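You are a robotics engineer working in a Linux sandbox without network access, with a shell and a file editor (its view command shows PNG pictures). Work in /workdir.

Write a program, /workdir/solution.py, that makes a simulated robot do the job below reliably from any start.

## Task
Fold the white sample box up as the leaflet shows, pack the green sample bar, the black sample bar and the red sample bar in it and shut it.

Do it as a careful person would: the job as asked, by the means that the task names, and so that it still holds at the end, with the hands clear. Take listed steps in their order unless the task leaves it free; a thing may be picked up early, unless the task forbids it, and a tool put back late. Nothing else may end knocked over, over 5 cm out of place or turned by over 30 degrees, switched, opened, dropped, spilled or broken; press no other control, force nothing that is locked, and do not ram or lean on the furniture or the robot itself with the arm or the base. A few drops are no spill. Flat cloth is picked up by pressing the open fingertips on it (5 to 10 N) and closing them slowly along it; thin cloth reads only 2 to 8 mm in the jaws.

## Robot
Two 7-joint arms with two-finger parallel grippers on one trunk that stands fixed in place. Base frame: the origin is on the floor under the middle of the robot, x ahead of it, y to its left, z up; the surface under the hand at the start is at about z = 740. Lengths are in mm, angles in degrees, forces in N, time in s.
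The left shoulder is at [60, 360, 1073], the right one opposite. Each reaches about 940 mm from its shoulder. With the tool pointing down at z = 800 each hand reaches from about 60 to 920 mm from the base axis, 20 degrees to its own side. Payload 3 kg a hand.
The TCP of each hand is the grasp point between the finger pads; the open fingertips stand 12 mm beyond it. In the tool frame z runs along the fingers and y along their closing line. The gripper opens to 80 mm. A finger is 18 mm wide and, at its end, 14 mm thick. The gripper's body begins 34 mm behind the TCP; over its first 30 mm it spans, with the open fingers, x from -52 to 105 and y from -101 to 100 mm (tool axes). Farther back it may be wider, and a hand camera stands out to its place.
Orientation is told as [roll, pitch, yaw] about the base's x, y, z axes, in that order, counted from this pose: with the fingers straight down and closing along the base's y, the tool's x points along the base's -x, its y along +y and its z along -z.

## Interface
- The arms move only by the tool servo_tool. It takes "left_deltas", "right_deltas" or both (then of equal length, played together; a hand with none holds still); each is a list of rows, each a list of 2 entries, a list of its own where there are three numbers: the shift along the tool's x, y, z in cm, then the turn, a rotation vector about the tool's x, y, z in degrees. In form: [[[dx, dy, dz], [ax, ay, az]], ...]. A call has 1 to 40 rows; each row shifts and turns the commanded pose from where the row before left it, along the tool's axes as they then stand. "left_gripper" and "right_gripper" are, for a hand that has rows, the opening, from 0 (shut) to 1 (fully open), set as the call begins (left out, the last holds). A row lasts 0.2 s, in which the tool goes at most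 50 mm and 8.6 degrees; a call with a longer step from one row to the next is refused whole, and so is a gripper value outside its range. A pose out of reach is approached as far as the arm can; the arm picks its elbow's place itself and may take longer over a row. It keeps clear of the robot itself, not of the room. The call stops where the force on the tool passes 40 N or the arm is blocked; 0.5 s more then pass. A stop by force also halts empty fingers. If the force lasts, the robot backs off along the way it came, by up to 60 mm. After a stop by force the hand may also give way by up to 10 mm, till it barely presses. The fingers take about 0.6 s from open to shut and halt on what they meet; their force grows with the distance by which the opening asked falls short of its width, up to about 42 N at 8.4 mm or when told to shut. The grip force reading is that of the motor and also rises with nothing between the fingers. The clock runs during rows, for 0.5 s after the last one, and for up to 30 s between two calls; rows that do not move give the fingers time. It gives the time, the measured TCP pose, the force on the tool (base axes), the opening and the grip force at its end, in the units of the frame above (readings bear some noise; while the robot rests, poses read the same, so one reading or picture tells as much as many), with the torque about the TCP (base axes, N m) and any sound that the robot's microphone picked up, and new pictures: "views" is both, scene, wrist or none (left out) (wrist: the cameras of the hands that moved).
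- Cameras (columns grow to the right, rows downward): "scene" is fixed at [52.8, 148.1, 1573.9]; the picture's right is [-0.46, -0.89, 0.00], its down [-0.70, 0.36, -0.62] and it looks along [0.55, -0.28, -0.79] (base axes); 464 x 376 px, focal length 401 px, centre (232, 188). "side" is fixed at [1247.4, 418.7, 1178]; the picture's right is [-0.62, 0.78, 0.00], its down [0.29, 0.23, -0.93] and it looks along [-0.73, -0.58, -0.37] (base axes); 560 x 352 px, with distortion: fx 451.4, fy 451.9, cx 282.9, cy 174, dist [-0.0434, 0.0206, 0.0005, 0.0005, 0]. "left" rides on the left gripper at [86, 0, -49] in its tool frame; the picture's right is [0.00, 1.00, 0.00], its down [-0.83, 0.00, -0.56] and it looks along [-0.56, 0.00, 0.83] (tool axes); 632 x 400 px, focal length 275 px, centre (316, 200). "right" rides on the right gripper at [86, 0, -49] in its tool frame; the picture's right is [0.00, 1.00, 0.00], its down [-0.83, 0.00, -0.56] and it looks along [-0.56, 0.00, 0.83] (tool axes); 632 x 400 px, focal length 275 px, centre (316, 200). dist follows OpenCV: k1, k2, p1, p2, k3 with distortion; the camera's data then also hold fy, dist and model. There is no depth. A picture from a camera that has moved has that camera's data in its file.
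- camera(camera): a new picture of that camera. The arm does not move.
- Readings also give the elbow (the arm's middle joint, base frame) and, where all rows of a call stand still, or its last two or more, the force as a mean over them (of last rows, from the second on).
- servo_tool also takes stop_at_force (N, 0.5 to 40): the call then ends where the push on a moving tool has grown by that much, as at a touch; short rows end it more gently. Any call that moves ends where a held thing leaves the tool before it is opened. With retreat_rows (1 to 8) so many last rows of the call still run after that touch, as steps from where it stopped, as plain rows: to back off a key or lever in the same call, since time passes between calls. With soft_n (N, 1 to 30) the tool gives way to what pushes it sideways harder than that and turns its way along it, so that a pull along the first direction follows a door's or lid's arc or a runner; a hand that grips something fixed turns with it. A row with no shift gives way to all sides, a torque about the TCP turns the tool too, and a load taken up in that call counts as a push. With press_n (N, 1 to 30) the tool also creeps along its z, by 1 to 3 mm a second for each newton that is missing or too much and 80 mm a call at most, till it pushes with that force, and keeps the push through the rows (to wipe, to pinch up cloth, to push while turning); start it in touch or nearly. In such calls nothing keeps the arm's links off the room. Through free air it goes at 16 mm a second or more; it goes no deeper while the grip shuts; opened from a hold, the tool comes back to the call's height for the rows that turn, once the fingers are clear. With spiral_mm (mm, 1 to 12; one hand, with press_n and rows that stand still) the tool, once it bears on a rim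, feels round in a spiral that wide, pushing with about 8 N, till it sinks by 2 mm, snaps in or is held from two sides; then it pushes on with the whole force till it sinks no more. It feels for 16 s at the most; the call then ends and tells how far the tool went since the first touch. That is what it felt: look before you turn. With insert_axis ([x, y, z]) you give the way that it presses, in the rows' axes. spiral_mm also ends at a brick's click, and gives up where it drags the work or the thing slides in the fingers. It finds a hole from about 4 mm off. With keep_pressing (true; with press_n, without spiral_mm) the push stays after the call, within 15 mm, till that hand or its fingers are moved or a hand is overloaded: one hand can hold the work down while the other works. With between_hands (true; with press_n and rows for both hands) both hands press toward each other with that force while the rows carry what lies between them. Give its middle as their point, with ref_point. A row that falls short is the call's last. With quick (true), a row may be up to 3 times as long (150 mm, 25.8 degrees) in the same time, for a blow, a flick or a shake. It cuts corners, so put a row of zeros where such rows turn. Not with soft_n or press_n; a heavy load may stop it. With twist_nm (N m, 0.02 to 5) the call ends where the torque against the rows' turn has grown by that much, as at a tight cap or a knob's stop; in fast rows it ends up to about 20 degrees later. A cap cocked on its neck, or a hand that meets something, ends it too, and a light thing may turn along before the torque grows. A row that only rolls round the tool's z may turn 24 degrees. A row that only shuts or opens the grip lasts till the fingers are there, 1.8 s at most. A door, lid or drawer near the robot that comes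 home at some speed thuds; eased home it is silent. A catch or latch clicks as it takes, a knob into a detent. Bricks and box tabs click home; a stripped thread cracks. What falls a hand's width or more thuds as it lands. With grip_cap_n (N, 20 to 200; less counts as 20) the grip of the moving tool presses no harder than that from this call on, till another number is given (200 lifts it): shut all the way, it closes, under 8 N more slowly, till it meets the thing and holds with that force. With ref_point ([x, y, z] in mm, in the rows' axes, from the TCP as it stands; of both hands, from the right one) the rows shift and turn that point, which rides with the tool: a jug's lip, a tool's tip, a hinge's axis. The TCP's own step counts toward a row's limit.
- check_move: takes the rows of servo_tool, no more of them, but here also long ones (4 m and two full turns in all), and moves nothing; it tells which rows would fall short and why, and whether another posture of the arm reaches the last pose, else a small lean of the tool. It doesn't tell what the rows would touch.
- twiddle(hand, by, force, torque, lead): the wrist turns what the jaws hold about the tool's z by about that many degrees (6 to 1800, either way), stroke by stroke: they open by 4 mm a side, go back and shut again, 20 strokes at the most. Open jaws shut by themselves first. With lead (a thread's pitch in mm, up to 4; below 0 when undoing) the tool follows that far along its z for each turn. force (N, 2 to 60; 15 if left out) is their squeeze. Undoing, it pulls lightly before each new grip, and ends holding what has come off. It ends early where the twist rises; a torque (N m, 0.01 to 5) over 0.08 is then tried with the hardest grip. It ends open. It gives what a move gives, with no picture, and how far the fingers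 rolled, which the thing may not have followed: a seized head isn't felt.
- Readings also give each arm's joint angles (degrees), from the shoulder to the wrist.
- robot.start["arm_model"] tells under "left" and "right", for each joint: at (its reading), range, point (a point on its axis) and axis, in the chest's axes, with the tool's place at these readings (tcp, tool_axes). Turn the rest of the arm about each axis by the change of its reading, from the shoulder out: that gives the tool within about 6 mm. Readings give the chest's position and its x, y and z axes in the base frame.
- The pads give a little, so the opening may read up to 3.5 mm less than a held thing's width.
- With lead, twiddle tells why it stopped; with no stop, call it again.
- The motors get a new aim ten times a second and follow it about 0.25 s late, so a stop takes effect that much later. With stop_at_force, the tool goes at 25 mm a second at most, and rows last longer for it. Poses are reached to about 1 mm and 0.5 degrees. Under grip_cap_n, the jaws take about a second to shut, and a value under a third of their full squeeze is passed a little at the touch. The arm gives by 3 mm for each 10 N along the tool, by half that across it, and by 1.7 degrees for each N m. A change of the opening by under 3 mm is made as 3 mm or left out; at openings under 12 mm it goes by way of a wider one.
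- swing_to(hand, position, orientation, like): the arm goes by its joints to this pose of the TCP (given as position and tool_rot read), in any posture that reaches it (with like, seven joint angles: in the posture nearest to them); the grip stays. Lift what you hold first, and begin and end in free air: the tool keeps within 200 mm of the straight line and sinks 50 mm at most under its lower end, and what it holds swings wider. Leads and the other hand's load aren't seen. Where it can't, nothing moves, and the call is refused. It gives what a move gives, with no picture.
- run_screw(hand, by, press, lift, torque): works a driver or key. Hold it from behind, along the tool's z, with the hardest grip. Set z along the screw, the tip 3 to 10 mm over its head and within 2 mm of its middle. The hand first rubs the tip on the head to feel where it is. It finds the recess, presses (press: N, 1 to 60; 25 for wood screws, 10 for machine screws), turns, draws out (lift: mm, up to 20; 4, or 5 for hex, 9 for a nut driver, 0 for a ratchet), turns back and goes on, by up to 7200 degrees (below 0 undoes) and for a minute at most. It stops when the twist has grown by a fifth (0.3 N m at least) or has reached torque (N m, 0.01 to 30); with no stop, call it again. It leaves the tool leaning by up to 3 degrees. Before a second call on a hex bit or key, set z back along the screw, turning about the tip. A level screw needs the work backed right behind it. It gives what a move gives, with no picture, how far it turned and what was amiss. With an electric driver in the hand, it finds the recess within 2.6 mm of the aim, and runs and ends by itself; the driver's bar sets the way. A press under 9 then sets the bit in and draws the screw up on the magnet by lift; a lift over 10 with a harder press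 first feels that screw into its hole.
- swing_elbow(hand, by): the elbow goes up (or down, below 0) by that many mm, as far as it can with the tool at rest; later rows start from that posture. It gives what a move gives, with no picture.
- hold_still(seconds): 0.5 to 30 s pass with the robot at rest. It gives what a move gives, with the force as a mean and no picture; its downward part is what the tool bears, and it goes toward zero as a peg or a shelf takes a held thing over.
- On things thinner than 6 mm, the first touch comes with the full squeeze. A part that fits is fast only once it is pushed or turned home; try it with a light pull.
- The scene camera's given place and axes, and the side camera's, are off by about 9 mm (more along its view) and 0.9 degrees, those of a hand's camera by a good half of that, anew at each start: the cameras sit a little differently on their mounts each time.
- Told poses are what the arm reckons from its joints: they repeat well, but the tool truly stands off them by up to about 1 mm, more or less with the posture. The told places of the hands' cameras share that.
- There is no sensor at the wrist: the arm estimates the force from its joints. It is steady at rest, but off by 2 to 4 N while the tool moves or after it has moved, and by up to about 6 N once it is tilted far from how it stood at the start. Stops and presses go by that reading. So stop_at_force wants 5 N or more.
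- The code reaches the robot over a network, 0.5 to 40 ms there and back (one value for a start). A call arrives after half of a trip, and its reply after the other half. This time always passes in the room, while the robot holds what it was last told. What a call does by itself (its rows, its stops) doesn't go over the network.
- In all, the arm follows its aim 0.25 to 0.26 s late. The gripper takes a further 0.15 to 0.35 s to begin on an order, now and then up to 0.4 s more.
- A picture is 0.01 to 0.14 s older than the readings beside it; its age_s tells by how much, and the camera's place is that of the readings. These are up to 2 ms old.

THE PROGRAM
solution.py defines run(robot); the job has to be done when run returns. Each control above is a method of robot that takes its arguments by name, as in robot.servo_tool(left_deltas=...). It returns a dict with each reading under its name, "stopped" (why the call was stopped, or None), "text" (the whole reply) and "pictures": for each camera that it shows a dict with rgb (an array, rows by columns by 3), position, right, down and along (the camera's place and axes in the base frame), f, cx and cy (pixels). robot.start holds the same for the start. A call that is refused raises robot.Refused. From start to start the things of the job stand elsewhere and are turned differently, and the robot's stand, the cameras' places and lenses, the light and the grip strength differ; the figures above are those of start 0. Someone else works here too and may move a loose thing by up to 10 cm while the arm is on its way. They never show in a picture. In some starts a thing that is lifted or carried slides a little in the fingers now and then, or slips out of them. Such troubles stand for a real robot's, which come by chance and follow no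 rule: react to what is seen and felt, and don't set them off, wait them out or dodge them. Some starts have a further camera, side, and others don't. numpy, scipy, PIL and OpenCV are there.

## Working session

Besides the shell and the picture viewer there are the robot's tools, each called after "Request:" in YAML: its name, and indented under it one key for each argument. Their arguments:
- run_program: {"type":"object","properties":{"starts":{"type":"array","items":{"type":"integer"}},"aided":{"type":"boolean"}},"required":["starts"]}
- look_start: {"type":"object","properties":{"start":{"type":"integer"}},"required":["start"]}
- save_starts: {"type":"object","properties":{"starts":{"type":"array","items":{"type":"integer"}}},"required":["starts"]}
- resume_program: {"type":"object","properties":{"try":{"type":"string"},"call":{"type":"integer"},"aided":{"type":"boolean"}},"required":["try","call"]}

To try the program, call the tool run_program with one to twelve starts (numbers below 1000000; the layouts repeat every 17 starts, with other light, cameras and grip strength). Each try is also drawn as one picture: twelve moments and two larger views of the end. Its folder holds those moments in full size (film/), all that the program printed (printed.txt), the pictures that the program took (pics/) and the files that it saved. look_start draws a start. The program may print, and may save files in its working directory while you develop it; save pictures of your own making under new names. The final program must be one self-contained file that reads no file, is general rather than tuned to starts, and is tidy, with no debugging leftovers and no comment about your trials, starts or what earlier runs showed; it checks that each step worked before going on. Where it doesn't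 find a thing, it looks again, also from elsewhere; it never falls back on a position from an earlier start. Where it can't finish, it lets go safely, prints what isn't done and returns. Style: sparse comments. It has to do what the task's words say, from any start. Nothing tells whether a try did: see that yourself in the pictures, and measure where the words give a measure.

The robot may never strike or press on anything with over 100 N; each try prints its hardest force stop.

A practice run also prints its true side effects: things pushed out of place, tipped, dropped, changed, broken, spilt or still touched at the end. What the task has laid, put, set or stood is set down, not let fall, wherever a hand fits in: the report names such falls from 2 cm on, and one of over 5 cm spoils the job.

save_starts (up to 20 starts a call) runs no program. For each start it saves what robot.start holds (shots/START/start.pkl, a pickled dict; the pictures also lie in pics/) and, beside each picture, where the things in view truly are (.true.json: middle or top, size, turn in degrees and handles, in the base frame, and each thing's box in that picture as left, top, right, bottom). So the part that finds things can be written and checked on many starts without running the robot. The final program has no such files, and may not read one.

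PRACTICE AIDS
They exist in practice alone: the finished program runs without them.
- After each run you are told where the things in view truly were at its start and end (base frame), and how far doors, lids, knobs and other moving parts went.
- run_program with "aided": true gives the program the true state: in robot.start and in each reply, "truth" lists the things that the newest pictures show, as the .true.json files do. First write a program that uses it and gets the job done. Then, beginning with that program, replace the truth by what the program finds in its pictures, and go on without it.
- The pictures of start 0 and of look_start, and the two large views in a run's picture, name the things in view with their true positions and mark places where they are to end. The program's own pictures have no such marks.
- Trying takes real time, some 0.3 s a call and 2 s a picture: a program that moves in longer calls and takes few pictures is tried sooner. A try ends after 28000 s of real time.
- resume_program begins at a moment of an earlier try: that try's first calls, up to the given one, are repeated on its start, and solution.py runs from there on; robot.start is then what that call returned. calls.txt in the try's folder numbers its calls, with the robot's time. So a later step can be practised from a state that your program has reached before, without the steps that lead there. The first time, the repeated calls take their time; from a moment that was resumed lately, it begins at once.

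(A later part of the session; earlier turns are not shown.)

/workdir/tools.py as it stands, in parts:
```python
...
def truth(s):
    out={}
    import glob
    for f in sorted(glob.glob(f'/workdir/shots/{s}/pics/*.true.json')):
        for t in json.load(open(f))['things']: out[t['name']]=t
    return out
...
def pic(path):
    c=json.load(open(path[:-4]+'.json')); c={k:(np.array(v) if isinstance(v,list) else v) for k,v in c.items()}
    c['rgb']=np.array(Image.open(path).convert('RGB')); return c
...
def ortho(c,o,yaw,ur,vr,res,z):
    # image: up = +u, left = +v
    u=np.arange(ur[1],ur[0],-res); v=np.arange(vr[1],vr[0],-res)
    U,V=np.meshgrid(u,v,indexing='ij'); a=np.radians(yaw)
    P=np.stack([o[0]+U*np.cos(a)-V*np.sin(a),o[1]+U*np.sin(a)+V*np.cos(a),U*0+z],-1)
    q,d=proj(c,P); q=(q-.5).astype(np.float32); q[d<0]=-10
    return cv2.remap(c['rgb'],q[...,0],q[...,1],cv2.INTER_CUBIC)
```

```bash
cd /workdir && cat lib.py && cat e.py
```

```text
import numpy as np, cv2, pickle
from scipy.spatial.transform import Rotation as Rot
np.set_printoptions(precision=1,suppress=True,linewidth=200)
R0=np.diag([-1.,1,-1])
L,Rt='left','right'
def rx(a): return Rot.from_euler('x',a,degrees=True).as_matrix()
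def ry(a): return Rot.from_euler('y',a,degrees=True).as_matrix()
def rz(a): return Rot.from_euler('z',a,degrees=True).as_matrix()
def rpy(r): return Rot.from_euler('xyz',r,degrees=True).as_matrix()@R0
def torpy(R): return Rot.from_matrix(R@R0).as_euler('xyz',degrees=True)
def vec(*a): return np.array(a,float)
class Bot:
    def __init__(s,robot):
        s.r=robot; s.last=robot.start; s.truth={}; s.n=0
        s.take(robot.start)
        s.cmd={h:s.meas(h) for h in (L,Rt)}
    def mark(s,name):
        pickle.dump((s.cmd,s.o,s.B,s.truth,s.n),open(name+'.pkl','wb')); print('MARK',name,'call',s.n)
    def resume(s,run,name):
        import glob
        s.cmd,s.o,s.B,s.truth,s.n=pickle.load(open(glob.glob(f'/workdir/runs/{run:03d}_*/{name}.pkl')[0],'rb'))
    def take(s,r):
        if 'left_position' in r: s.last=r
        for t in r.get('truth',[]) or []: s.truth[t['name'].replace('white sample box ','')]=t
        s.fresh=[t['name'].replace('white sample box ','') for t in r.get('truth',[]) or []]
        return r
    def meas(s,h): return np.array(s.last[h+'_position']),rpy(s.last[h+'_tool_rot'])
    def force(s,h): return np.array(s.last[h+'_ft_force'])
    def call(s,paths,grip=None,**k):
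        a=dict(k)
        for h,path in paths.items():
            p,R=s.cmd[h]; rows=[]
            for q,Q in path:
                rows.append([list(map(float,R.T@(q-p)/10)),list(map(float,Rot.from_matrix(R.T@Q).as_rotvec(degrees=True)))]); p,R=q,Q
            a[h+'_deltas']=rows; s.cmd[h]=(p,R)
        for h,g in (grip or {}).items(): a[h+'_gripper']=g/80
        s.n+=1
        r=s.take(s.r.servo_tool(**a))
        if r['stopped'] or 'out of reach' in r['text']:
            for h in paths: s.cmd[h]=s.meas(h)
        for l in r['text'].split('\n'):
            if ('allow' not in l and ':' not in l[:26]) or any(w in l for w in ('reach','sound','stopped','hear','click')): print('   !',s.n,l[:160])
        return r
    def dense(s,h,way,v=40,w=7.5):
        p,R=s.cmd[h]; out=[]
        for q,Q in way:
            rv=Rot.from_matrix(R.T@Q).as_rotvec()
            n=int(max(np.ceil(np.linalg.norm(q-p)/v),np.ceil(np.degrees(np.linalg.norm(rv))/w),1))
            out+=[(p+(q-p)*i/n,R@Rot.from_rotvec(rv*i/n).as_matrix()) for i in range(1,n+1)]; p,R=q,Q
        return out
    def go(s,h,way,v=40,g=None,still=0,**k):
        if isinstance(way,tuple): way=[way]
        path=s.dense(h,way,v); path+=[path[-1]]*still
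        for i in range(0,len(path),40):
            r=s.call({h:path[i:i+40]},grip=None if g is None else {h:g},**k)
            if r['stopped'] or 'out of reach' in r['text']: break
        return r
    def both(s,ways,v=40,g=None,still=0,**k):
        paths={h:s.dense(h,[w] if isinstance(w,tuple) else w,v) for h,w in ways.items()}
        n=max(map(len,paths.values()))+still
        paths={h:p+[p[-1]]*(n-len(p)) for h,p in paths.items()}
        for i in range(0,n,40):
            r=s.call({h:p[i:i+40] for h,p in paths.items()},grip=g,**k)
            if r['stopped'] or 'out of reach' in r['text']: break
        return r
    def state(s,**k): pass
    def wait(s,t): s.n+=1; s.take(s.r.hold_still(seconds=t))
    def check(s,h,way,v=40):
        p,R=s.meas(h); rows=[]
        for q,Q in way:
            rows.append([list(map(float,R.T@(q-p)/10)),list(map(float,Rot.from_matrix(R.T@Q).as_rotvec(degrees=True)))]); p,R=q,Q
        return s.r.check_move(**{h+'_deltas':rows})
    def frame(s):
        t=s.truth['white sample box']; s.o=vec(*t['centre'][:2],740); yaw=t['yaw']-90
        for k in ('lid','back wall'):
            if k in s.fresh and abs(s.truth['back wall']['now'])<3:
                d=s.o-vec(*s.truth[k]['centre']); yaw=(yaw+np.degrees(np.arctan2(d[1],d[0])))/2; break
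        s.B=rz(yaw)
    def P(s,p,R=np.eye(3),at=(0,0,12)):
        "pose in box frame that puts tool point `at` on p"
        Q=s.B@R@R0
        return s.o+s.B@vec(*p)-Q@vec(*at),Q
    def tip(s,h,at=(0,0,12)):
        p,R=s.meas(h); return s.B.T@(p+R@vec(*at)-s.o)
    def ang(s,cam='scene'):
        s.take(s.r.camera(camera=cam)); s.n+=1
        t=s.truth['white sample box']
        sh=lambda k:''.join(w[0] for w in k.split()) if k!='lid' else 'lid'
        print('     ',t['centre'],t['yaw'],t['tilt'],' '.join(f"{sh(k)}={s.truth[k]['now']:.0f}" for k in sorted(s.fresh) if abs(s.truth[k].get('now',0))>.7))
    def log(s,tag=''):
        print(s.n,tag,*[f"{h[0].upper()}{s.tip(h)} F{(s.B.T@s.force(h)).round().astype(int)} g{s.last[h+'_grip_width']:.0f}" for h in (L,Rt)])
def look(cam,d,up):
    d=np.array(d,float);d/=np.linalg.norm(d)
    dn=np.array(up,float); dn-=d*(dn@d); dn/=np.linalg.norm(dn)
    r=np.cross(dn,d)
    C=np.array([[0,1,0],[-.829,0,-.559],[-.559,0,.829]]).T
    R=np.stack([r,dn,d],1)@C.T
    R=Rot.from_matrix(R).as_matrix()
    return np.array(cam)-R@[86,0,-49],R

H={1:L,-1:Rt}
def cs(a): return np.cos(np.radians(a)),np.sin(np.radians(a))
def along(h,lean=0): return rx(-h*lean)@rz(-90*h)
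def park(b,h,R=None,u=0): return b.P((u,h*150,130),along(h) if R is None else R)
def up(b,h,z=100):
    p,R=b.cmd[H[h]]; return vec(p[0],p[1],740+z+12),R
def hold(b,h,u,v,lean=12,depth=9):
    R=along(h,lean); z=3+9*cs(lean)[1]
    b.go(H[h],[b.P((u,v,100),R),b.P((u,v,z+10),R)],g=0)
    b.go(H[h],b.P((u,v,z-depth),R),v=6)
def drag(b,goal,yaw):
    spots={1:(40,55),-1:(-170,-55)}
    b.both({H[h]:[b.P((*spots[h],100),along(h,10)),b.P((*spots[h],12),along(h,10))] for h in H},g={L:0,Rt:0})
    b.both({H[h]:b.P((*spots[h],0.5),along(h,10)) for h in H},v=5); b.log('pressed')
    o0=b.o.copy(); y0=np.degrees(np.arctan2(b.B[1,0],b.B[0,0])); o1=vec(*goal,740)
    n=int(max(np.linalg.norm(o1-o0)/12,abs(yaw-y0)/3))+1
    paths={L:[],Rt:[]}
    for t in np.linspace(0,1,n+1)[1:]:
        b.o=o0+(o1-o0)*t; b.B=rz(y0+(yaw-y0)*t)
        for h in H: paths[H[h]].append(b.P((*spots[h],0.5),along(h,10)))
    b.call(paths); b.log('dragged')
    b.both({H[h]:[up(b,h),park(b,h)] for h in H})
def side(b,s):
    at=(0,-14*s,12); W=H[s]
    def C(th,r): c,n=cs(th); return b.P((35,s*(96+r*c),1.5+r*n-2*max(0,c)),np.eye(3),at)
    b.go(W,b.P((35,s*160,100)),g=0)
    hold(b,-s,-35,-s*35); b.log('hold')
    b.go(W,[b.P((35,s*147,10),at=at),C(0,50)])
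    b.go(W,C(0,33.5),v=5,still=1); b.log('push')
    b.go(W,[C(t,33) for t in np.linspace(0,136,28)[1:]],still=12); b.log('bent'); b.wait(3);b.ang('side')
    b.go(W,[C(t,33) for t in np.linspace(136,70,8)]+[C(50,55),b.P((35,s*150,100))])
def ear(b,s,f,top):
    W=H[s]; R=ry(30 if f>0 else -22); ln=55 if f>0 else 50
    corners=[R@R0@vec(x,y,0) for x in (-9,9) for y in (-14,14)]
    def C(a,z=13):
        c,n=cs(a); d=vec(f*c,-s*n,0); out=vec(f*n,s*c,0)
        k=min(corners,key=lambda k:k@(out+.3*d))
        q=vec(f*74,s*98.5,0)+d*(ln-17)+out*1.5-k
        return b.P((q[0],q[1],z),R)
    b.go(W,[C(-30,z=100),C(-30)])
    for a0,a1 in ((-20,20),(30,60),(70,top)):
        r=b.go(W,[C(a) for a in np.arange(a0,a1+1,10)],stop_at_force=10); b.log('ear'); b.ang('side')
        if r['stopped']: raise SystemExit
    b.wait(5)
    b.go(W,[C(a) for a in np.arange(top,59,-20)]+[C(60,z=100)])
    b.state(**{'rl'[s<0]+'fb'[f<0]+'e':90})
def run(robot):
    b=Bot(robot); b.resume(11,'b'); b.state(rs=78,ls=78)
    for s in (1,-1):
        for f in (1,-1):
            b.both({H[s]:b.P((f*110,s*140,110),ry(30 if f>0 else -22)),H[-s]:b.P((-f*100,-s*60,110),along(-s,8))})
            hold(b,-s,-f*100,-s*25,8,depth=9)
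            ear(b,s,f,130 if f>0 else 140)
            b.both({H[h]:[up(b,h),park(b,h)] for h in H}); b.ang(); b.frame()
    b.mark('c')
```

```bash
cd /workdir && cat geo.py dry.py tools.py last.sh; ls runs; ls runs/011_start0; cat runs/011_start0/calls.txt | head -50
```

```text
import numpy as np
from scipy.spatial.transform import Rotation as Rot
def boxes(g):
    h=g/2
    B={'body':[-22,22,-102,102,-112,-34],'block':[-52,-22,-17,17,-90,-46],'cam':[75,113,-15,15,-85,-45],'strut':[22,80,-6,6,-100,-65],
       'l7':[-45,45,-45,45,-250,-112],'nub':[-45,30,-92,-40,-160,-118]}
    for s in (1,-1):
        y=sorted((s*h,s*(h+14))); B['tip%d'%s]=[-9,9,*y,-6,12]
        y=sorted((s*(h+4),s*(h+20))); B['mid%d'%s]=[-10,10,*y,-14,-6]
        y=sorted((s*(h+8),s*(h+26))); B['shank%d'%s]=[-10.5,10.5,*y,-34,-14]
    return B
def pts(bx,st=7):
    ax=[np.linspace(bx[2*i],bx[2*i+1],max(2,int((bx[2*i+1]-bx[2*i])/st)+1)) for i in range(3)]
    G=np.stack(np.meshgrid(*ax,indexing='ij'),-1); m=np.zeros(G.shape[:3],bool)
    m[0]=m[-1]=True; m[:,0]=m[:,-1]=True; m[:,:,0]=m[:,:,-1]=True
    return G[m]
def sdf(P,bx):
    bx=np.array(bx,float); c=(bx[::2]+bx[1::2])/2; e=(bx[1::2]-bx[::2])/2
    q=np.abs(P-c)-e
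_c={}
def cloud(g):
    g=round(g)
    if g not in _c: _c[g]={k:pts(v) for k,v in boxes(g).items()}
    return _c[g]
def handhand(a,ga,b,gb):
    best=(999,'')
    if np.linalg.norm(a[0]-b[0])>450: return best
    Bb=boxes(gb)
    for k,P in cloud(ga).items():
        Q=((P@a[1].T+a[0])-b[0])@b[1]
        for j,bx in Bb.items():
            d=sdf(Q,bx).min()
            if d<best[0]: best=(round(d),k+'-'+j)
    return best
def R_(ax,a): return Rot.from_euler(ax,a,degrees=True).as_matrix()
def panels(A):
    "name -> (origin, rotation, local box); local x away from hinge, z = inside face normal"
    out={}; I=np.eye(3); g=lambda k:A.get(k,0)
    def child(o,R,at,heading,ang): return o+R@np.array(at,float),R@R_('z',heading)@R_('y',-ang)
    o=np.array([0,0,1.5]); out['base']=(o,I,[-76.5,76.5,-96.5,96.5,-1.5,1.5])
    for s,n in ((1,'r'),(-1,'l')):
        so,sR=child(o,I,(0,96.5*s,0),90*s,g(n+'s')); out[n+'s']=(so,sR,[0,43.5,-74,74,-1.5,1.5])
        for f,m,ln in ((1,'fe',55),(-1,'be',50)):
            eo,eR=child(so,sR,(22.5,-s*f*74,0),-s*f*90,g(n+m)); out[n+m]=(eo,eR,[0,ln,-19.5,19.5,-1.5,1.5])
    fo,fR=child(o,I,(76.5,0,0),0,g('fw')); out['fw']=(fo,fR,[0,43.5,-96.5,96.5,-1.5,1.5])
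    to,tR=child(fo,fR,(43.5,0,0),0,g('wt')); out['wt']=(to,tR,[0,6.5,-94,94,-1.5,1.5])
    io,iR=child(to,tR,(6.5,0,0),0,g('iw')); out['iw']=(io,iR,[0,44,-93,93,-1.5,1.5])
    bo,bR=child(o,I,(-76.5,0,0),180,g('bw')); out['bw']=(bo,bR,[0,43.5,-96.5,96.5,-1.5,1.5])
    lo,lR=child(bo,bR,(43.5,0,0),0,g('lid')); out['lid']=(lo,lR,[0,142,-92,92,-1.5,1.5])
    out['lf']=(*child(lo,lR,(142,0,0),0,g('lf')),[0,36,-85,85,-1.5,1.5])
    for s,n in ((1,'r'),(-1,'l')): out[n+'lw']=(*child(lo,lR,(70,-92*s,0),-90*s,g(n+'lw')),[0,35.5,-55,55,-1.5,1.5])
    return out
def handcard(p,R,g,A,foot=-275,skip=('tip','mid','shank')):
    best=(999,''); env=(999,'')
    Pn=panels(A)
    for k,P in cloud(g).items():
        Q=P@R.T+p
        d=((Q[:,1]-foot+Q[:,2]*.466)*.906)[Q[:,2]<275]
        if len(d) and d.min()<env[0]: env=(round(d.min()),k+'-leaflet')
        if k.startswith(skip): continue
        if Q[:,2].min()<env[0]: env=(round(Q[:,2].min()),k+'-table')
        for j,(o,Rp,bx) in Pn.items():
            d=sdf((Q-o)@Rp,bx).min()
            if d<best[0]: best=(round(d),k+'-'+j)
    return best,env
"kinematic dry run of solution.py: prints clearances per call"
import sys,runpy,numpy as np,geo,pickle
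from tools import load,truth
m=runpy.run_path('solution.py'); Bot=m['Bot']; G=m['run'].__globals__
class Fake:
    def __init__(s): s.start=load(0); s.start['truth']=list(truth(0).values())
g={'left':0,'right':0}; A={}
def call(s,paths,grip=None,**k):
    s.n+=1; g.update(grip or {}); n=len(next(iter(paths.values())))
    hh=(999,''); card={h:(999,'') for h in paths}; env=dict(card)
    for i in range(n):
        prev=dict(s.cmd)
        for h in paths: s.cmd[h]=paths[h][i]
        if all(prev[h] is s.cmd[h] for h in paths): continue
        hh=min(hh,geo.handhand(s.cmd['left'],g['left'],s.cmd['right'],g['right']))
        for h in paths:
            p,R=s.cmd[h]; c,e=geo.handcard(s.B.T@(p-s.o),s.B.T@R,g[h],A); card[h]=min(card[h],c); env[h]=min(env[h],e)
    for h in g: s.last[h+'_position']=s.cmd[h][0]; s.last[h+'_tool_rot']=m['torpy'](s.cmd[h][1])
    bad=[x for x in [hh,*card.values(),*env.values()] if x[0]<int(sys.argv[1] if len(sys.argv)>1 else 15)]
    if bad: print(s.n,[ (h[0],s.tip(h).round().tolist()) for h in paths],bad)
    return {'stopped':None,'text':''}
Bot.call=call
Bot.ang=Bot.wait=lambda s,*a:setattr(s,'n',s.n+1)
Bot.log=lambda s,t='':None
Bot.mark=lambda s,t:print('--',t)
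Bot.state=lambda s,**k:A.update(k)
f0=Bot.frame
Bot.frame=lambda s:None if hasattr(s,'o') else f0(s)
m['run'](Fake())
import pickle, numpy as np, cv2, json
from PIL import Image
def load(s): return pickle.load(open(f'/workdir/shots/{s}/start.pkl','rb'))
def truth(s):
    out={}
    import glob
    for f in sorted(glob.glob(f'/workdir/shots/{s}/pics/*.true.json')):
        for t in json.load(open(f))['things']: out[t['name']]=t
    return out
def sheet(ims,cols,path,scale=1):
    h=max(i.shape[0] for i in ims); w=max(i.shape[1] for i in ims)
    rows=(len(ims)+cols-1)//cols
    S=np.zeros((rows*h,cols*w,3),np.uint8)
    for k,i in enumerate(ims):
        S[k//cols*h:k//cols*h+i.shape[0],k%cols*w:k%cols*w+i.shape[1]]=i
    if scale!=1: S=cv2.resize(S,None,fx=scale,fy=scale,interpolation=cv2.INTER_CUBIC if scale>1 else cv2.INTER_AREA)
    Image.fromarray(S).save(path)
def pic(path):
    c=json.load(open(path[:-4]+'.json')); c={k:(np.array(v) if isinstance(v,list) else v) for k,v in c.items()}
    c['rgb']=np.array(Image.open(path).convert('RGB')); return c
def proj(c,P):
    d=np.asarray(P,float)-c['position']; z=d@c['along']; x=d@c['right']/z; y=d@c['down']/z
    if 'dist' in c:
        k1,k2,p1,p2,k3=c['dist']; r=x*x+y*y; g=1+k1*r+k2*r*r+k3*r**3
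        x,y=x*g+2*p1*x*y+p2*(r+2*x*x),y*g+p1*(r+2*y*y)+2*p2*x*y
    return np.stack([c['cx']+c['f']*x,c['cy']+c.get('fy',c['f'])*y],-1),z
def ortho(c,o,yaw,ur,vr,res,z):
    # image: up = +u, left = +v
    u=np.arange(ur[1],ur[0],-res); v=np.arange(vr[1],vr[0],-res)
    U,V=np.meshgrid(u,v,indexing='ij'); a=np.radians(yaw)
    P=np.stack([o[0]+U*np.cos(a)-V*np.sin(a),o[1]+U*np.sin(a)+V*np.cos(a),U*0+z],-1)
    q,d=proj(c,P); q=(q-.5).astype(np.float32); q[d<0]=-10
    return cv2.remap(c['rgb'],q[...,0],q[...,1],cv2.INTER_CUBIC)
cat $(ls -d /workdir/runs/* | tail -1)/printed.txt
002_start0
003_start0
004_start0
005_start0
006_start0
007_start0
008_start0
009_start0
010_start0
011_start0
a.pkl
b.pkl
c.pkl
calls.txt
film
film.png
pics
printed.txt
solution.py
1 4.6 s servo_tool
2 6.7 s servo_tool
3 7.8 s servo_tool
4 10.2 s servo_tool
5 12.3 s servo_tool
6 12.3 s camera
7 15.3 s servo_tool
8 17.0 s servo_tool
9 18.4 s servo_tool
10 19.7 s servo_tool
11 21.2 s servo_tool
12 30.0 s servo_tool
13 33.5 s hold_still
14 33.6 s camera
15 36.3 s servo_tool
16 39.4 s servo_tool
17 39.5 s camera
18 42.6 s servo_tool
19 44.5 s servo_tool
20 45.9 s servo_tool
21 47.2 s servo_tool
22 48.8 s servo_tool
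23 57.1 s servo_tool
24 60.6 s hold_still
25 60.7 s camera
26 63.6 s servo_tool
27 66.7 s servo_tool
28 66.7 s camera
29 68.6 s servo_tool
30 69.8 s servo_tool
31 71.5 s servo_tool
32 75.6 s servo_tool
33 78.1 s hold_still
34 78.1 s camera
35 80.3 s servo_tool
36 82.6 s servo_tool
37 85.3 s servo_tool
38 87.9 s hold_still
39 87.9 s camera
40 89.6 s servo_tool
41 91.5 s servo_tool
42 91.5 s camera
43 93.6 s servo_tool
44 94.8 s servo_tool
45 96.3 s servo_tool
46 102.8 s servo_tool
47 105.4 s hold_still
48 105.4 s camera
49 107.5 s servo_tool
50 109.9 s servo_tool
```

View /workdir/runs/011_start0/film.png

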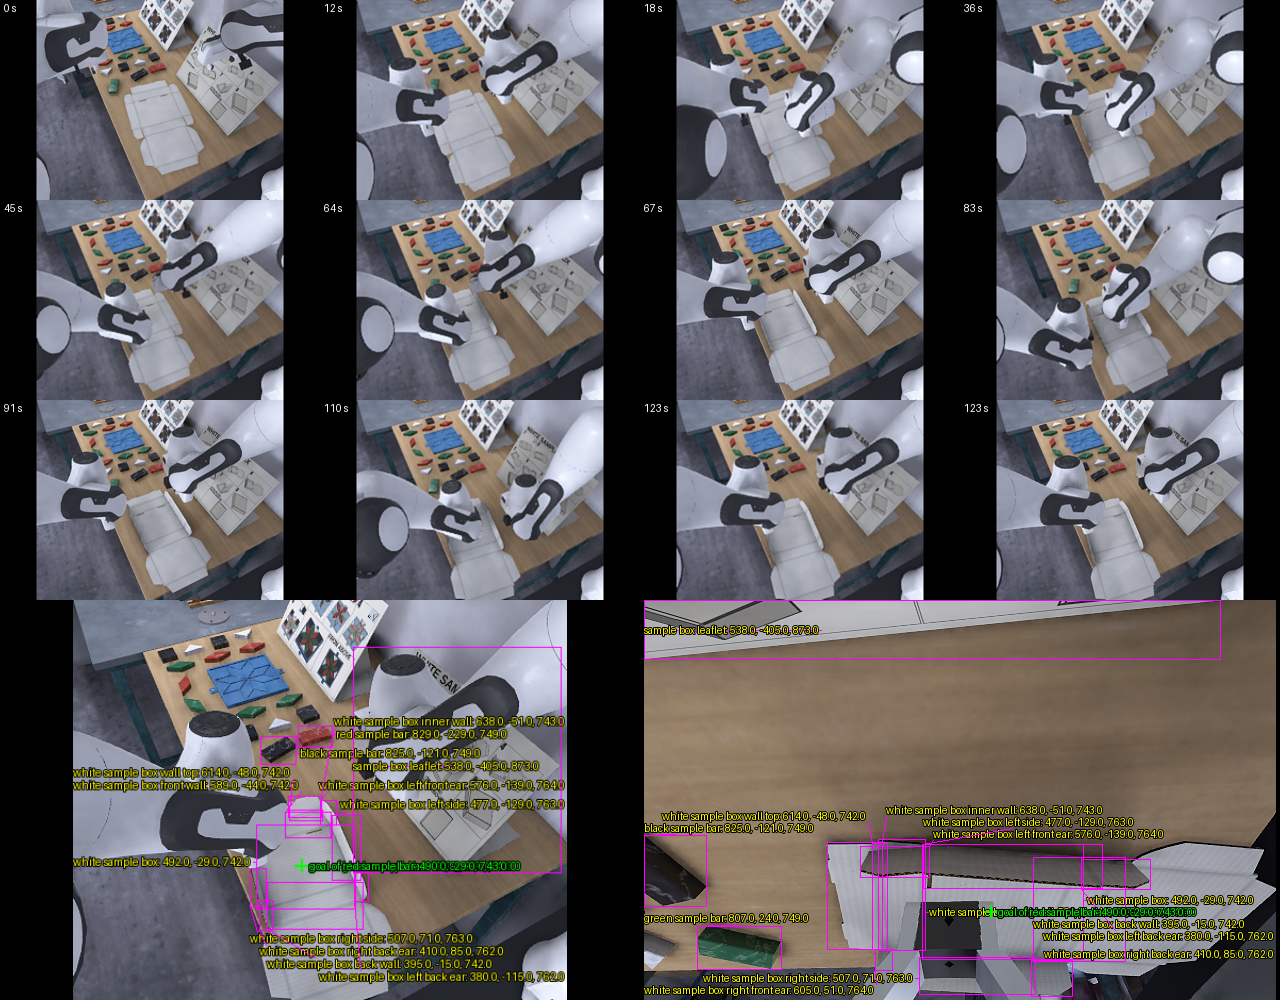

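```bash
cd /workdir && cat runs/011_start0/printed.txt; ls runs/011_start0/pics v; python3 -c "
from tools import *
for k,t in truth(0).items(): print(t)"
```

```text
3 pressed L[39.8 55.2  4.6] F[-4  1  8] g0 R[-169.9  -55.1    4.2] F[-3 -2 10] g0
4 dragged L[41.3 53.7  4.6] F[ 0 -2  6] g0 R[-168.8  -55.7    4.3] F[ 0 -5 10] g0
      [554.0, -28.0, 742.0] 87.0 0 
MARK a call 6
9 hold L[ 34.9 160.2 100.2] F[-2 -1  0] g0 R[-34.8 -34.5   4.3] F[-6 -1 20] g0
11 push L[ 36.9 150.5  -0.4] F[ 1 13  3] g0 R[-33.9 -35.7   4.1] F[-4 -5 20] g0
12 bent L[35.9 85.9 26.8] F[0 0 5] g0 R[-33.7 -36.3   4.1] F[-4 -7 20] g0
      [556.0, -30.0, 741.0] 86.0 0 rs=133
      [556.0, -30.0, 742.0] 86.0 0 rs=77
20 hold L[-34.4  35.    4.5] F[-7  5 20] g0 R[  34.6 -160.2  100.2] F[-2 -1 -1] g0
22 push L[-34.   35.4   4.5] F[-6  6 20] g0 R[  35.6 -151.9    0.1] F[ -2 -18   5] g0
23 bent L[-33.5  36.7   4.8] F[-6  8 20] g0 R[ 35.5 -85.4  26.3] F[-1 -3  4] g0
      [557.0, -28.0, 741.0] 87.0 0 ls=134 rs=77
      [557.0, -29.0, 742.0] 87.0 0 ls=78 rs=77
MARK b call 28
   ! 32 stops so far: 1, the hardest at 88 N
   ! 32 stopped in row 17 (right hand): the force on the tool passed its limit at 88 N (the readings are from after the stop); the commanded pose is now the measured on
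32 ear L[76.  62.1 14.4] F[-1  1  1] g0 R[  0.2 -35.9   4.4] F[-1 -1  2] g10
      [525.0, -76.0, 741.0] 89.0 0 iw=1 ls=78 rfe=13 rs=82
   ! 35 stops so far: 1, the hardest at 88 N
   ! 36 stops so far: 1, the hardest at 88 N
   ! 37 left hand out of reach, approached as far as the arm can: row 11 (row 11: the arm would meet the other arm; short by 6.0 mm and 0.0 degrees)
   ! 37 stops so far: 1, the hardest at 88 N
37 ear L[-100.7   74.7   14.3] F[ 0  1 -1] g0 R[  0.4 -36.3   4.5] F[-2 -1  1] g0
      [523.0, -79.0, 742.0] 89.0 0 iw=1 ls=78 rfe=12 rs=77
   ! 40 left hand out of reach, approached as far as the arm can: row 4 (row 4: the arm would meet the other arm; short by 14.0 mm and 0.0 degrees)
   ! 40 stops so far: 1, the hardest at 88 N
   ! 41 stops so far: 1, the hardest at 88 N
      [523.0, -79.0, 742.0] 89.0 0 iw=1 ls=78 rfe=12 rs=77
   ! 43 stops so far: 1, the hardest at 88 N
   ! 44 stops so far: 1, the hardest at 88 N
   ! 45 stops so far: 1, the hardest at 88 N
   ! 46 stops so far: 1, the hardest at 88 N
46 ear L[ 0.5 35.2  4.5] F[-2  5 14] g0 R[ 53.4 -69.2  19.4] F[-1 -1  0] g0
      [492.0, -29.0, 741.0] 81.0 0 iw=1 lfe=12 ls=86 rfe=12 rs=77
   ! 49 stops so far: 1, the hardest at 88 N
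   ! 50 stops so far: 1, the hardest at 88 N
   ! 51 stops so far: 1, the hardest at 88 N
51 ear L[ 0.9 34.8  4.5] F[-3  3 13] g0 R[-48.4 -74.2  19.6] F[-2 -1 -1] g0
      [492.0, -30.0, 741.0] 81.0 0 iw=1 lfe=11 ls=78 rfe=12 rs=77
   ! 54 stops so far: 1, the hardest at 88 N
   ! 55 stops so far: 1, the hardest at 88 N
      [492.0, -29.0, 742.0] 82.0 0 iw=1 lfe=11 ls=78 rfe=12 rs=77
MARK c call 56
runs/011_start0/pics:
000_left.json
000_left.png
000_right.json
000_right.png
000_scene.json
000_scene.png
000_side.json
000_side.png
008_scene.json
008_scene.png
018_side.json
018_side.png
022_scene.json
022_scene.png
032_side.json
032_side.png
036_scene.json
036_scene.png
043_side.json
043_side.png
050_side.json
050_side.png
053_scene.json
053_scene.png
060_side.json
060_side.png
067_side.json
067_side.png
071_scene.json
071_scene.png

v:
a.png
b.png
c.png
{'name': 'white sample box', 'centre': [585.0, -111.0, 741.0], 'size': [193.0, 153.0, 3.0], 'yaw': 81.0, 'tilt': 0, 'foot_top_z': [740.0, 743.0], 'box': [222, 197, 338, 253]}
{'name': 'green sample bar', 'centre': [807.0, 24.0, 749.0], 'size': [40.0, 85.0, 18.0], 'yaw': -118.0, 'tilt': 0, 'foot_top_z': [740.0, 758.0], 'box': [226, 276, 286, 311]}
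{'name': 'white sample box inside', 'top': [584.0, -111.0, 743.0], 'size': [166.0, 116.0], 'yaw': 81.0}
{'name': 'black sample bar', 'centre': [825.0, -121.0, 749.0], 'size': [40.0, 85.0, 18.0], 'yaw': -166.0, 'tilt': 0, 'foot_top_z': [740.0, 758.0], 'box': [158, 251, 214, 282]}
{'name': 'red sample bar', 'centre': [829.0, -229.0, 749.0], 'size': [40.0, 85.0, 18.0], 'yaw': -4.0, 'tilt': 0, 'foot_top_z': [740.0, 758.0], 'box': [125, 231, 169, 262]}
{'name': 'sample box leaflet', 'centre': [538.0, -405.0, 873.0], 'size': [420.0, 193.0, 265.0], 'yaw': -177.0, 'tilt': 0, 'foot_top_z': [740.0, 1005.0], 'box': [100, 66, 280, 223]}
{'name': 'white sample box left back ear', 'centre': [470.0, -212.0, 741.0], 'handles': [[454.0, -201.0, 741.0]], 'moves': 'turns', 'axis': [0.16, 0.99, 0.0], 'pivot': [494.0, -217.0, 741.0], 'now': 0.0, 'shut_open': [90.0, 0.0], 'box': [263, 188, 289, 198]}
{'name': 'white sample box left side', 'centre': [567.0, -228.0, 741.0], 'moves': 'turns', 'axis': [-0.99, 0.16, 0.0], 'pivot': [570.0, -206.0, 741.0], 'now': 0.0, 'shut_open': [90.0, 0.0], 'box': [211, 192, 274, 216]}
{'name': 'white sample box left lid wing', 'centre': [377.0, -187.0, 741.0], 'handles': [[366.0, -197.0, 741.0]], 'moves': 'turns', 'axis': [-0.99, 0.16, 0.0], 'pivot': [382.0, -172.0, 741.0], 'now': 0.0, 'shut_open': [90.0, 0.0], 'box': [290, 176, 327, 192]}
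{'name': 'white sample box right side', 'centre': [604.0, 6.0, 741.0], 'moves': 'turns', 'axis': [0.99, -0.16, 0.0], 'pivot': [600.0, -16.0, 741.0], 'now': 0.0, 'shut_open': [90.0, 0.0], 'box': [284, 226, 353, 262]}
{'name': 'white sample box right back ear', 'centre': [507.0, 21.0, 741.0], 'handles': [[489.0, 20.0, 741.0]], 'moves': 'turns', 'axis': [0.16, 0.99, 0.0], 'pivot': [532.0, 18.0, 741.0], 'now': 0.0, 'shut_open': [90.0, 0.0], 'box': [338, 220, 364, 234]}
{'name': 'white sample box right front ear', 'centre': [703.0, -10.0, 741.0], 'handles': [[723.0, -17.0, 741.0]], 'moves': 'turns', 'axis': [-0.16, -0.99, 0.0], 'pivot': [676.0, -5.0, 741.0], 'now': -0.0, 'shut_open': [90.0, 0.0], 'box': [261, 252, 299, 270]}
{'name': 'white sample box left front ear', 'centre': [666.0, -243.0, 741.0], 'handles': [[688.0, -238.0, 741.0]], 'moves': 'turns', 'axis': [-0.16, -0.99, 0.0], 'pivot': [639.0, -240.0, 741.0], 'now': -0.0, 'shut_open': [90.0, 0.0], 'box': [193, 210, 222, 225]}
{'name': 'white sample box back wall', 'centre': [488.0, -95.0, 741.0], 'moves': 'turns', 'axis': [0.16, 0.99, 0.0], 'pivot': [510.0, -99.0, 741.0], 'now': -0.0, 'shut_open': [90.0, 0.0], 'box': [275, 192, 351, 226]}
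{'name': 'white sample box lid', 'centre': [396.0, -81.0, 741.0], 'moves': 'turns', 'axis': [0.16, 0.99, 0.0], 'pivot': [467.0, -92.0, 741.0], 'now': 0.0, 'shut_open': [90.0, 0.0], 'box': [290, 178, 389, 219]}
{'name': 'white sample box right lid wing', 'centre': [411.0, 26.0, 741.0], 'handles': [[403.0, 39.0, 741.0]], 'moves': 'turns', 'axis': [0.99, -0.16, 0.0], 'pivot': [411.0, 10.0, 741.0], 'now': 0.0, 'shut_open': [90.0, 0.0], 'box': [352, 201, 396, 220]}
```

```bash
cd /workdir && ls runs/002_start0/pics runs/003_start0/pics | head -60; cat runs/002_start0/printed.txt | head -20
```

```text
runs/002_start0/pics:
000_left.json
000_left.png
000_right.json
000_right.png
000_scene.json
000_scene.png
000_side.json
000_side.png
002_left.json
002_left.png
003_left.json
003_left.png
005_left.json
005_left.png
006_left.json
006_left.png
007_left.json
007_left.png
009_left.json
009_left.png
010_left.json
010_left.png
011_left.json
011_left.png
013_left.json
013_left.png
014_left.json
014_left.png
015_left.json
015_left.png

runs/003_start0/pics:
000_left.json
000_left.png
000_right.json
000_right.png
000_scene.json
000_scene.png
000_side.json
000_side.png
005_left.json
005_left.png
008_left.json
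008_left.png
011_left.json
011_left.png
013_left.json
013_left.png
017_left.json
017_left.png
['Refused', 'start']
{'name': 'white sample box', 'centre': [585.0, -111.0, 741.0], 'size': [193.0, 153.0, 3.0], 'yaw': 81.0, 'tilt': 0, 'foot_top_z': [740.0, 743.0]}
{'name': 'green sample bar', 'centre': [807.0, 24.0, 749.0], 'size': [40.0, 85.0, 18.0], 'yaw': -118.0, 'tilt': 0, 'foot_top_z': [740.0, 758.0]}
{'name': 'white sample box inside', 'top': [584.0, -111.0, 743.0], 'size': [166.0, 116.0], 'yaw': 81.0}
{'name': 'black sample bar', 'centre': [825.0, -121.0, 749.0], 'size': [40.0, 85.0, 18.0], 'yaw': -166.0, 'tilt': 0, 'foot_top_z': [740.0, 758.0]}
{'name': 'red sample bar', 'centre': [829.0, -229.0, 749.0], 'size': [40.0, 85.0, 18.0], 'yaw': -4.0, 'tilt': 0, 'foot_top_z': [740.0, 758.0]}
{'name': 'sample box leaflet', 'centre': [538.0, -405.0, 873.0], 'size': [420.0, 193.0, 265.0], 'yaw': -177.0, 'tilt': 0, 'foot_top_z': [740.0, 1005.0]}
{'name': 'white sample box left back ear', 'centre': [470.0, -212.0, 741.0], 'handles': [[454.0, -201.0, 741.0]], 'moves': 'turns', 'axis': [0.16, 0.99, 0.0], 'pivot': [494.0, -217.0, 741.0], 'now': 0.0, 'shut_open': [90.0, 0.0]}
{'name': 'white sample box left side', 'centre': [567.0, -228.0, 741.0], 'moves': 'turns', 'axis': [-0.99, 0.16, 0.0], 'pivot': [570.0, -206.0, 741.0], 'now': 0.0, 'shut_open': [90.0, 0.0]}
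{'name': 'white sample box left lid wing', 'centre': [377.0, -187.0, 741.0], 'handles': [[366.0, -197.0, 741.0]], 'moves': 'turns', 'axis': [-0.99, 0.16, 0.0], 'pivot': [382.0, -172.0, 741.0], 'now': 0.0, 'shut_open': [90.0, 0.0]}
{'name': 'white sample box right side', 'centre': [604.0, 6.0, 741.0], 'moves': 'turns', 'axis': [0.99, -0.16, 0.0], 'pivot': [600.0, -16.0, 741.0], 'now': 0.0, 'shut_open': [90.0, 0.0]}
{'name': 'white sample box right back ear', 'centre': [507.0, 21.0, 741.0], 'handles': [[489.0, 20.0, 741.0]], 'moves': 'turns', 'axis': [0.16, 0.99, 0.0], 'pivot': [532.0, 18.0, 741.0], 'now': 0.0, 'shut_open': [90.0, 0.0]}
{'name': 'white sample box right front ear', 'centre': [703.0, -10.0, 741.0], 'handles': [[723.0, -17.0, 741.0]], 'moves': 'turns', 'axis': [-0.16, -0.99, 0.0], 'pivot': [676.0, -5.0, 741.0], 'now': -0.0, 'shut_open': [90.0, 0.0]}
{'name': 'white sample box left front ear', 'centre': [666.0, -243.0, 741.0], 'handles': [[688.0, -238.0, 741.0]], 'moves': 'turns', 'axis': [-0.16, -0.99, 0.0], 'pivot': [639.0, -240.0, 741.0], 'now': -0.0, 'shut_open': [90.0, 0.0]}
{'name': 'white sample box back wall', 'centre': [488.0, -95.0, 741.0], 'moves': 'turns', 'axis': [0.16, 0.99, 0.0], 'pivot': [510.0, -99.0, 741.0], 'now': -0.0, 'shut_open': [90.0, 0.0]}
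{'name': 'white sample box lid', 'centre': [396.0, -81.0, 741.0], 'moves': 'turns', 'axis': [0.16, 0.99, 0.0], 'pivot': [467.0, -92.0, 741.0], 'now': 0.0, 'shut_open': [90.0, 0.0]}
{'name': 'white sample box right lid wing', 'centre': [411.0, 26.0, 741.0], 'handles': [[403.0, 39.0, 741.0]], 'moves': 'turns', 'axis': [0.99, -0.16, 0.0], 'pivot': [411.0, 10.0, 741.0], 'now': 0.0, 'shut_open': [90.0, 0.0]}
time: 1.6
left_position: [625.9, 154.9, 1055.3]
left_tool_rot: [0.0, 0.0, 0.1]
```

```bash
cd /workdir && python3 -c "
from tools import *
import glob
ims=[]
for f in sorted(glob.glob('runs/002_start0/pics/*_left.png'))[1:]:
    c=pic(f); print(f,c['position'],c['along'])
c=pic('runs/002_start0/pics/003_left.png')
im=ortho(c,(584.5,-111),-9,(-310,185),(-150,150),.5,743)
Image.fromarray(np.rot90(im,-1).copy()).save('v/a.png')
"
```

```text
runs/002_start0/pics/002_left.png [ 540.  -149.   999.6] [ 0.001  -0.8688 -0.4952]
runs/002_start0/pics/003_left.png [ 613.1 -208.1  997.4] [ 0.0016 -0.8691 -0.4945]
runs/002_start0/pics/005_left.png [ 440.  -228.4  998.2] [ 0.0073 -0.8697 -0.4935]
runs/002_start0/pics/006_left.png [ 623.5 -202.1  923.8] [-0.0073 -0.8668 -0.4986]
runs/002_start0/pics/007_left.png [ 440.  -199.9  918.6] [ 0.0053 -0.8707 -0.4918]
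runs/002_start0/pics/009_left.png [ 540.3 -122.   985.8] [ 0.162  -0.2174 -0.9625]
runs/002_start0/pics/010_left.png [450.5 -88.3 998.8] [ 0.0033 -0.0088 -0.9999]
runs/002_start0/pics/011_left.png [ 548.7 -102.5  955. ] [ 0.0024  0.0021 -1.    ]
runs/002_start0/pics/013_left.png [ 551.2 -100.2  936.6] [ 3.1e-03  6.0e-04 -1.0e+00]
runs/002_start0/pics/014_left.png [449.9 -89.5 898.4] [ 3.e-03  8.e-04 -1.e+00]
runs/002_start0/pics/015_left.png [350.2 -79.8 898.5] [ 4.e-03  9.e-04 -1.e+00]
```

View /workdir/v/a.png

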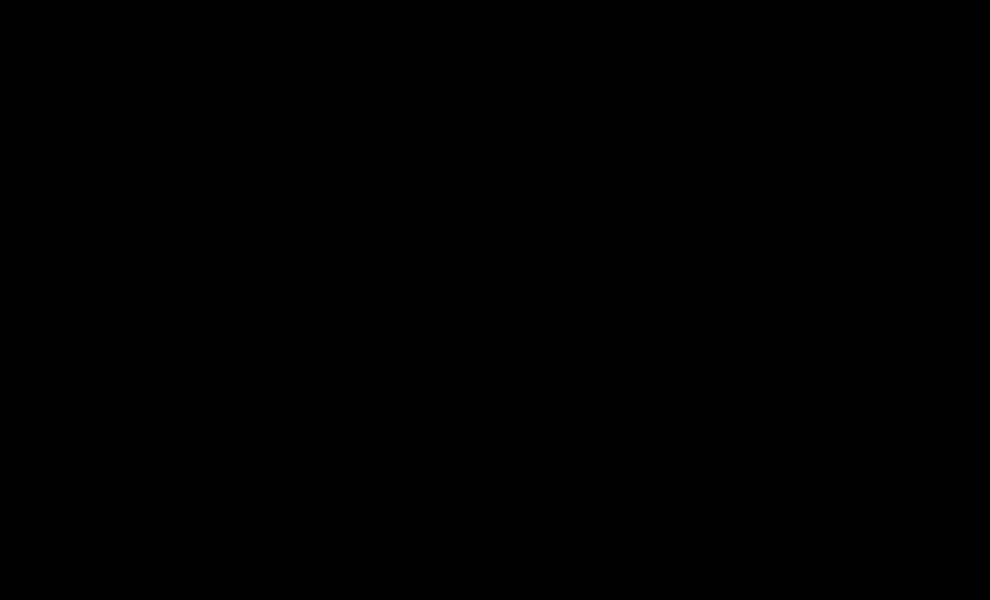

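```bash
cd /workdir && python3 -c "
from tools import *
c=pic('runs/002_start0/pics/010_left.png')
im=ortho(c,(584.5,-111),-9,(-310,185),(-150,150),.5,743)
Image.fromarray(np.rot90(im,-1).copy()).save('v/a.png')
"
```

```text
(no output)
```

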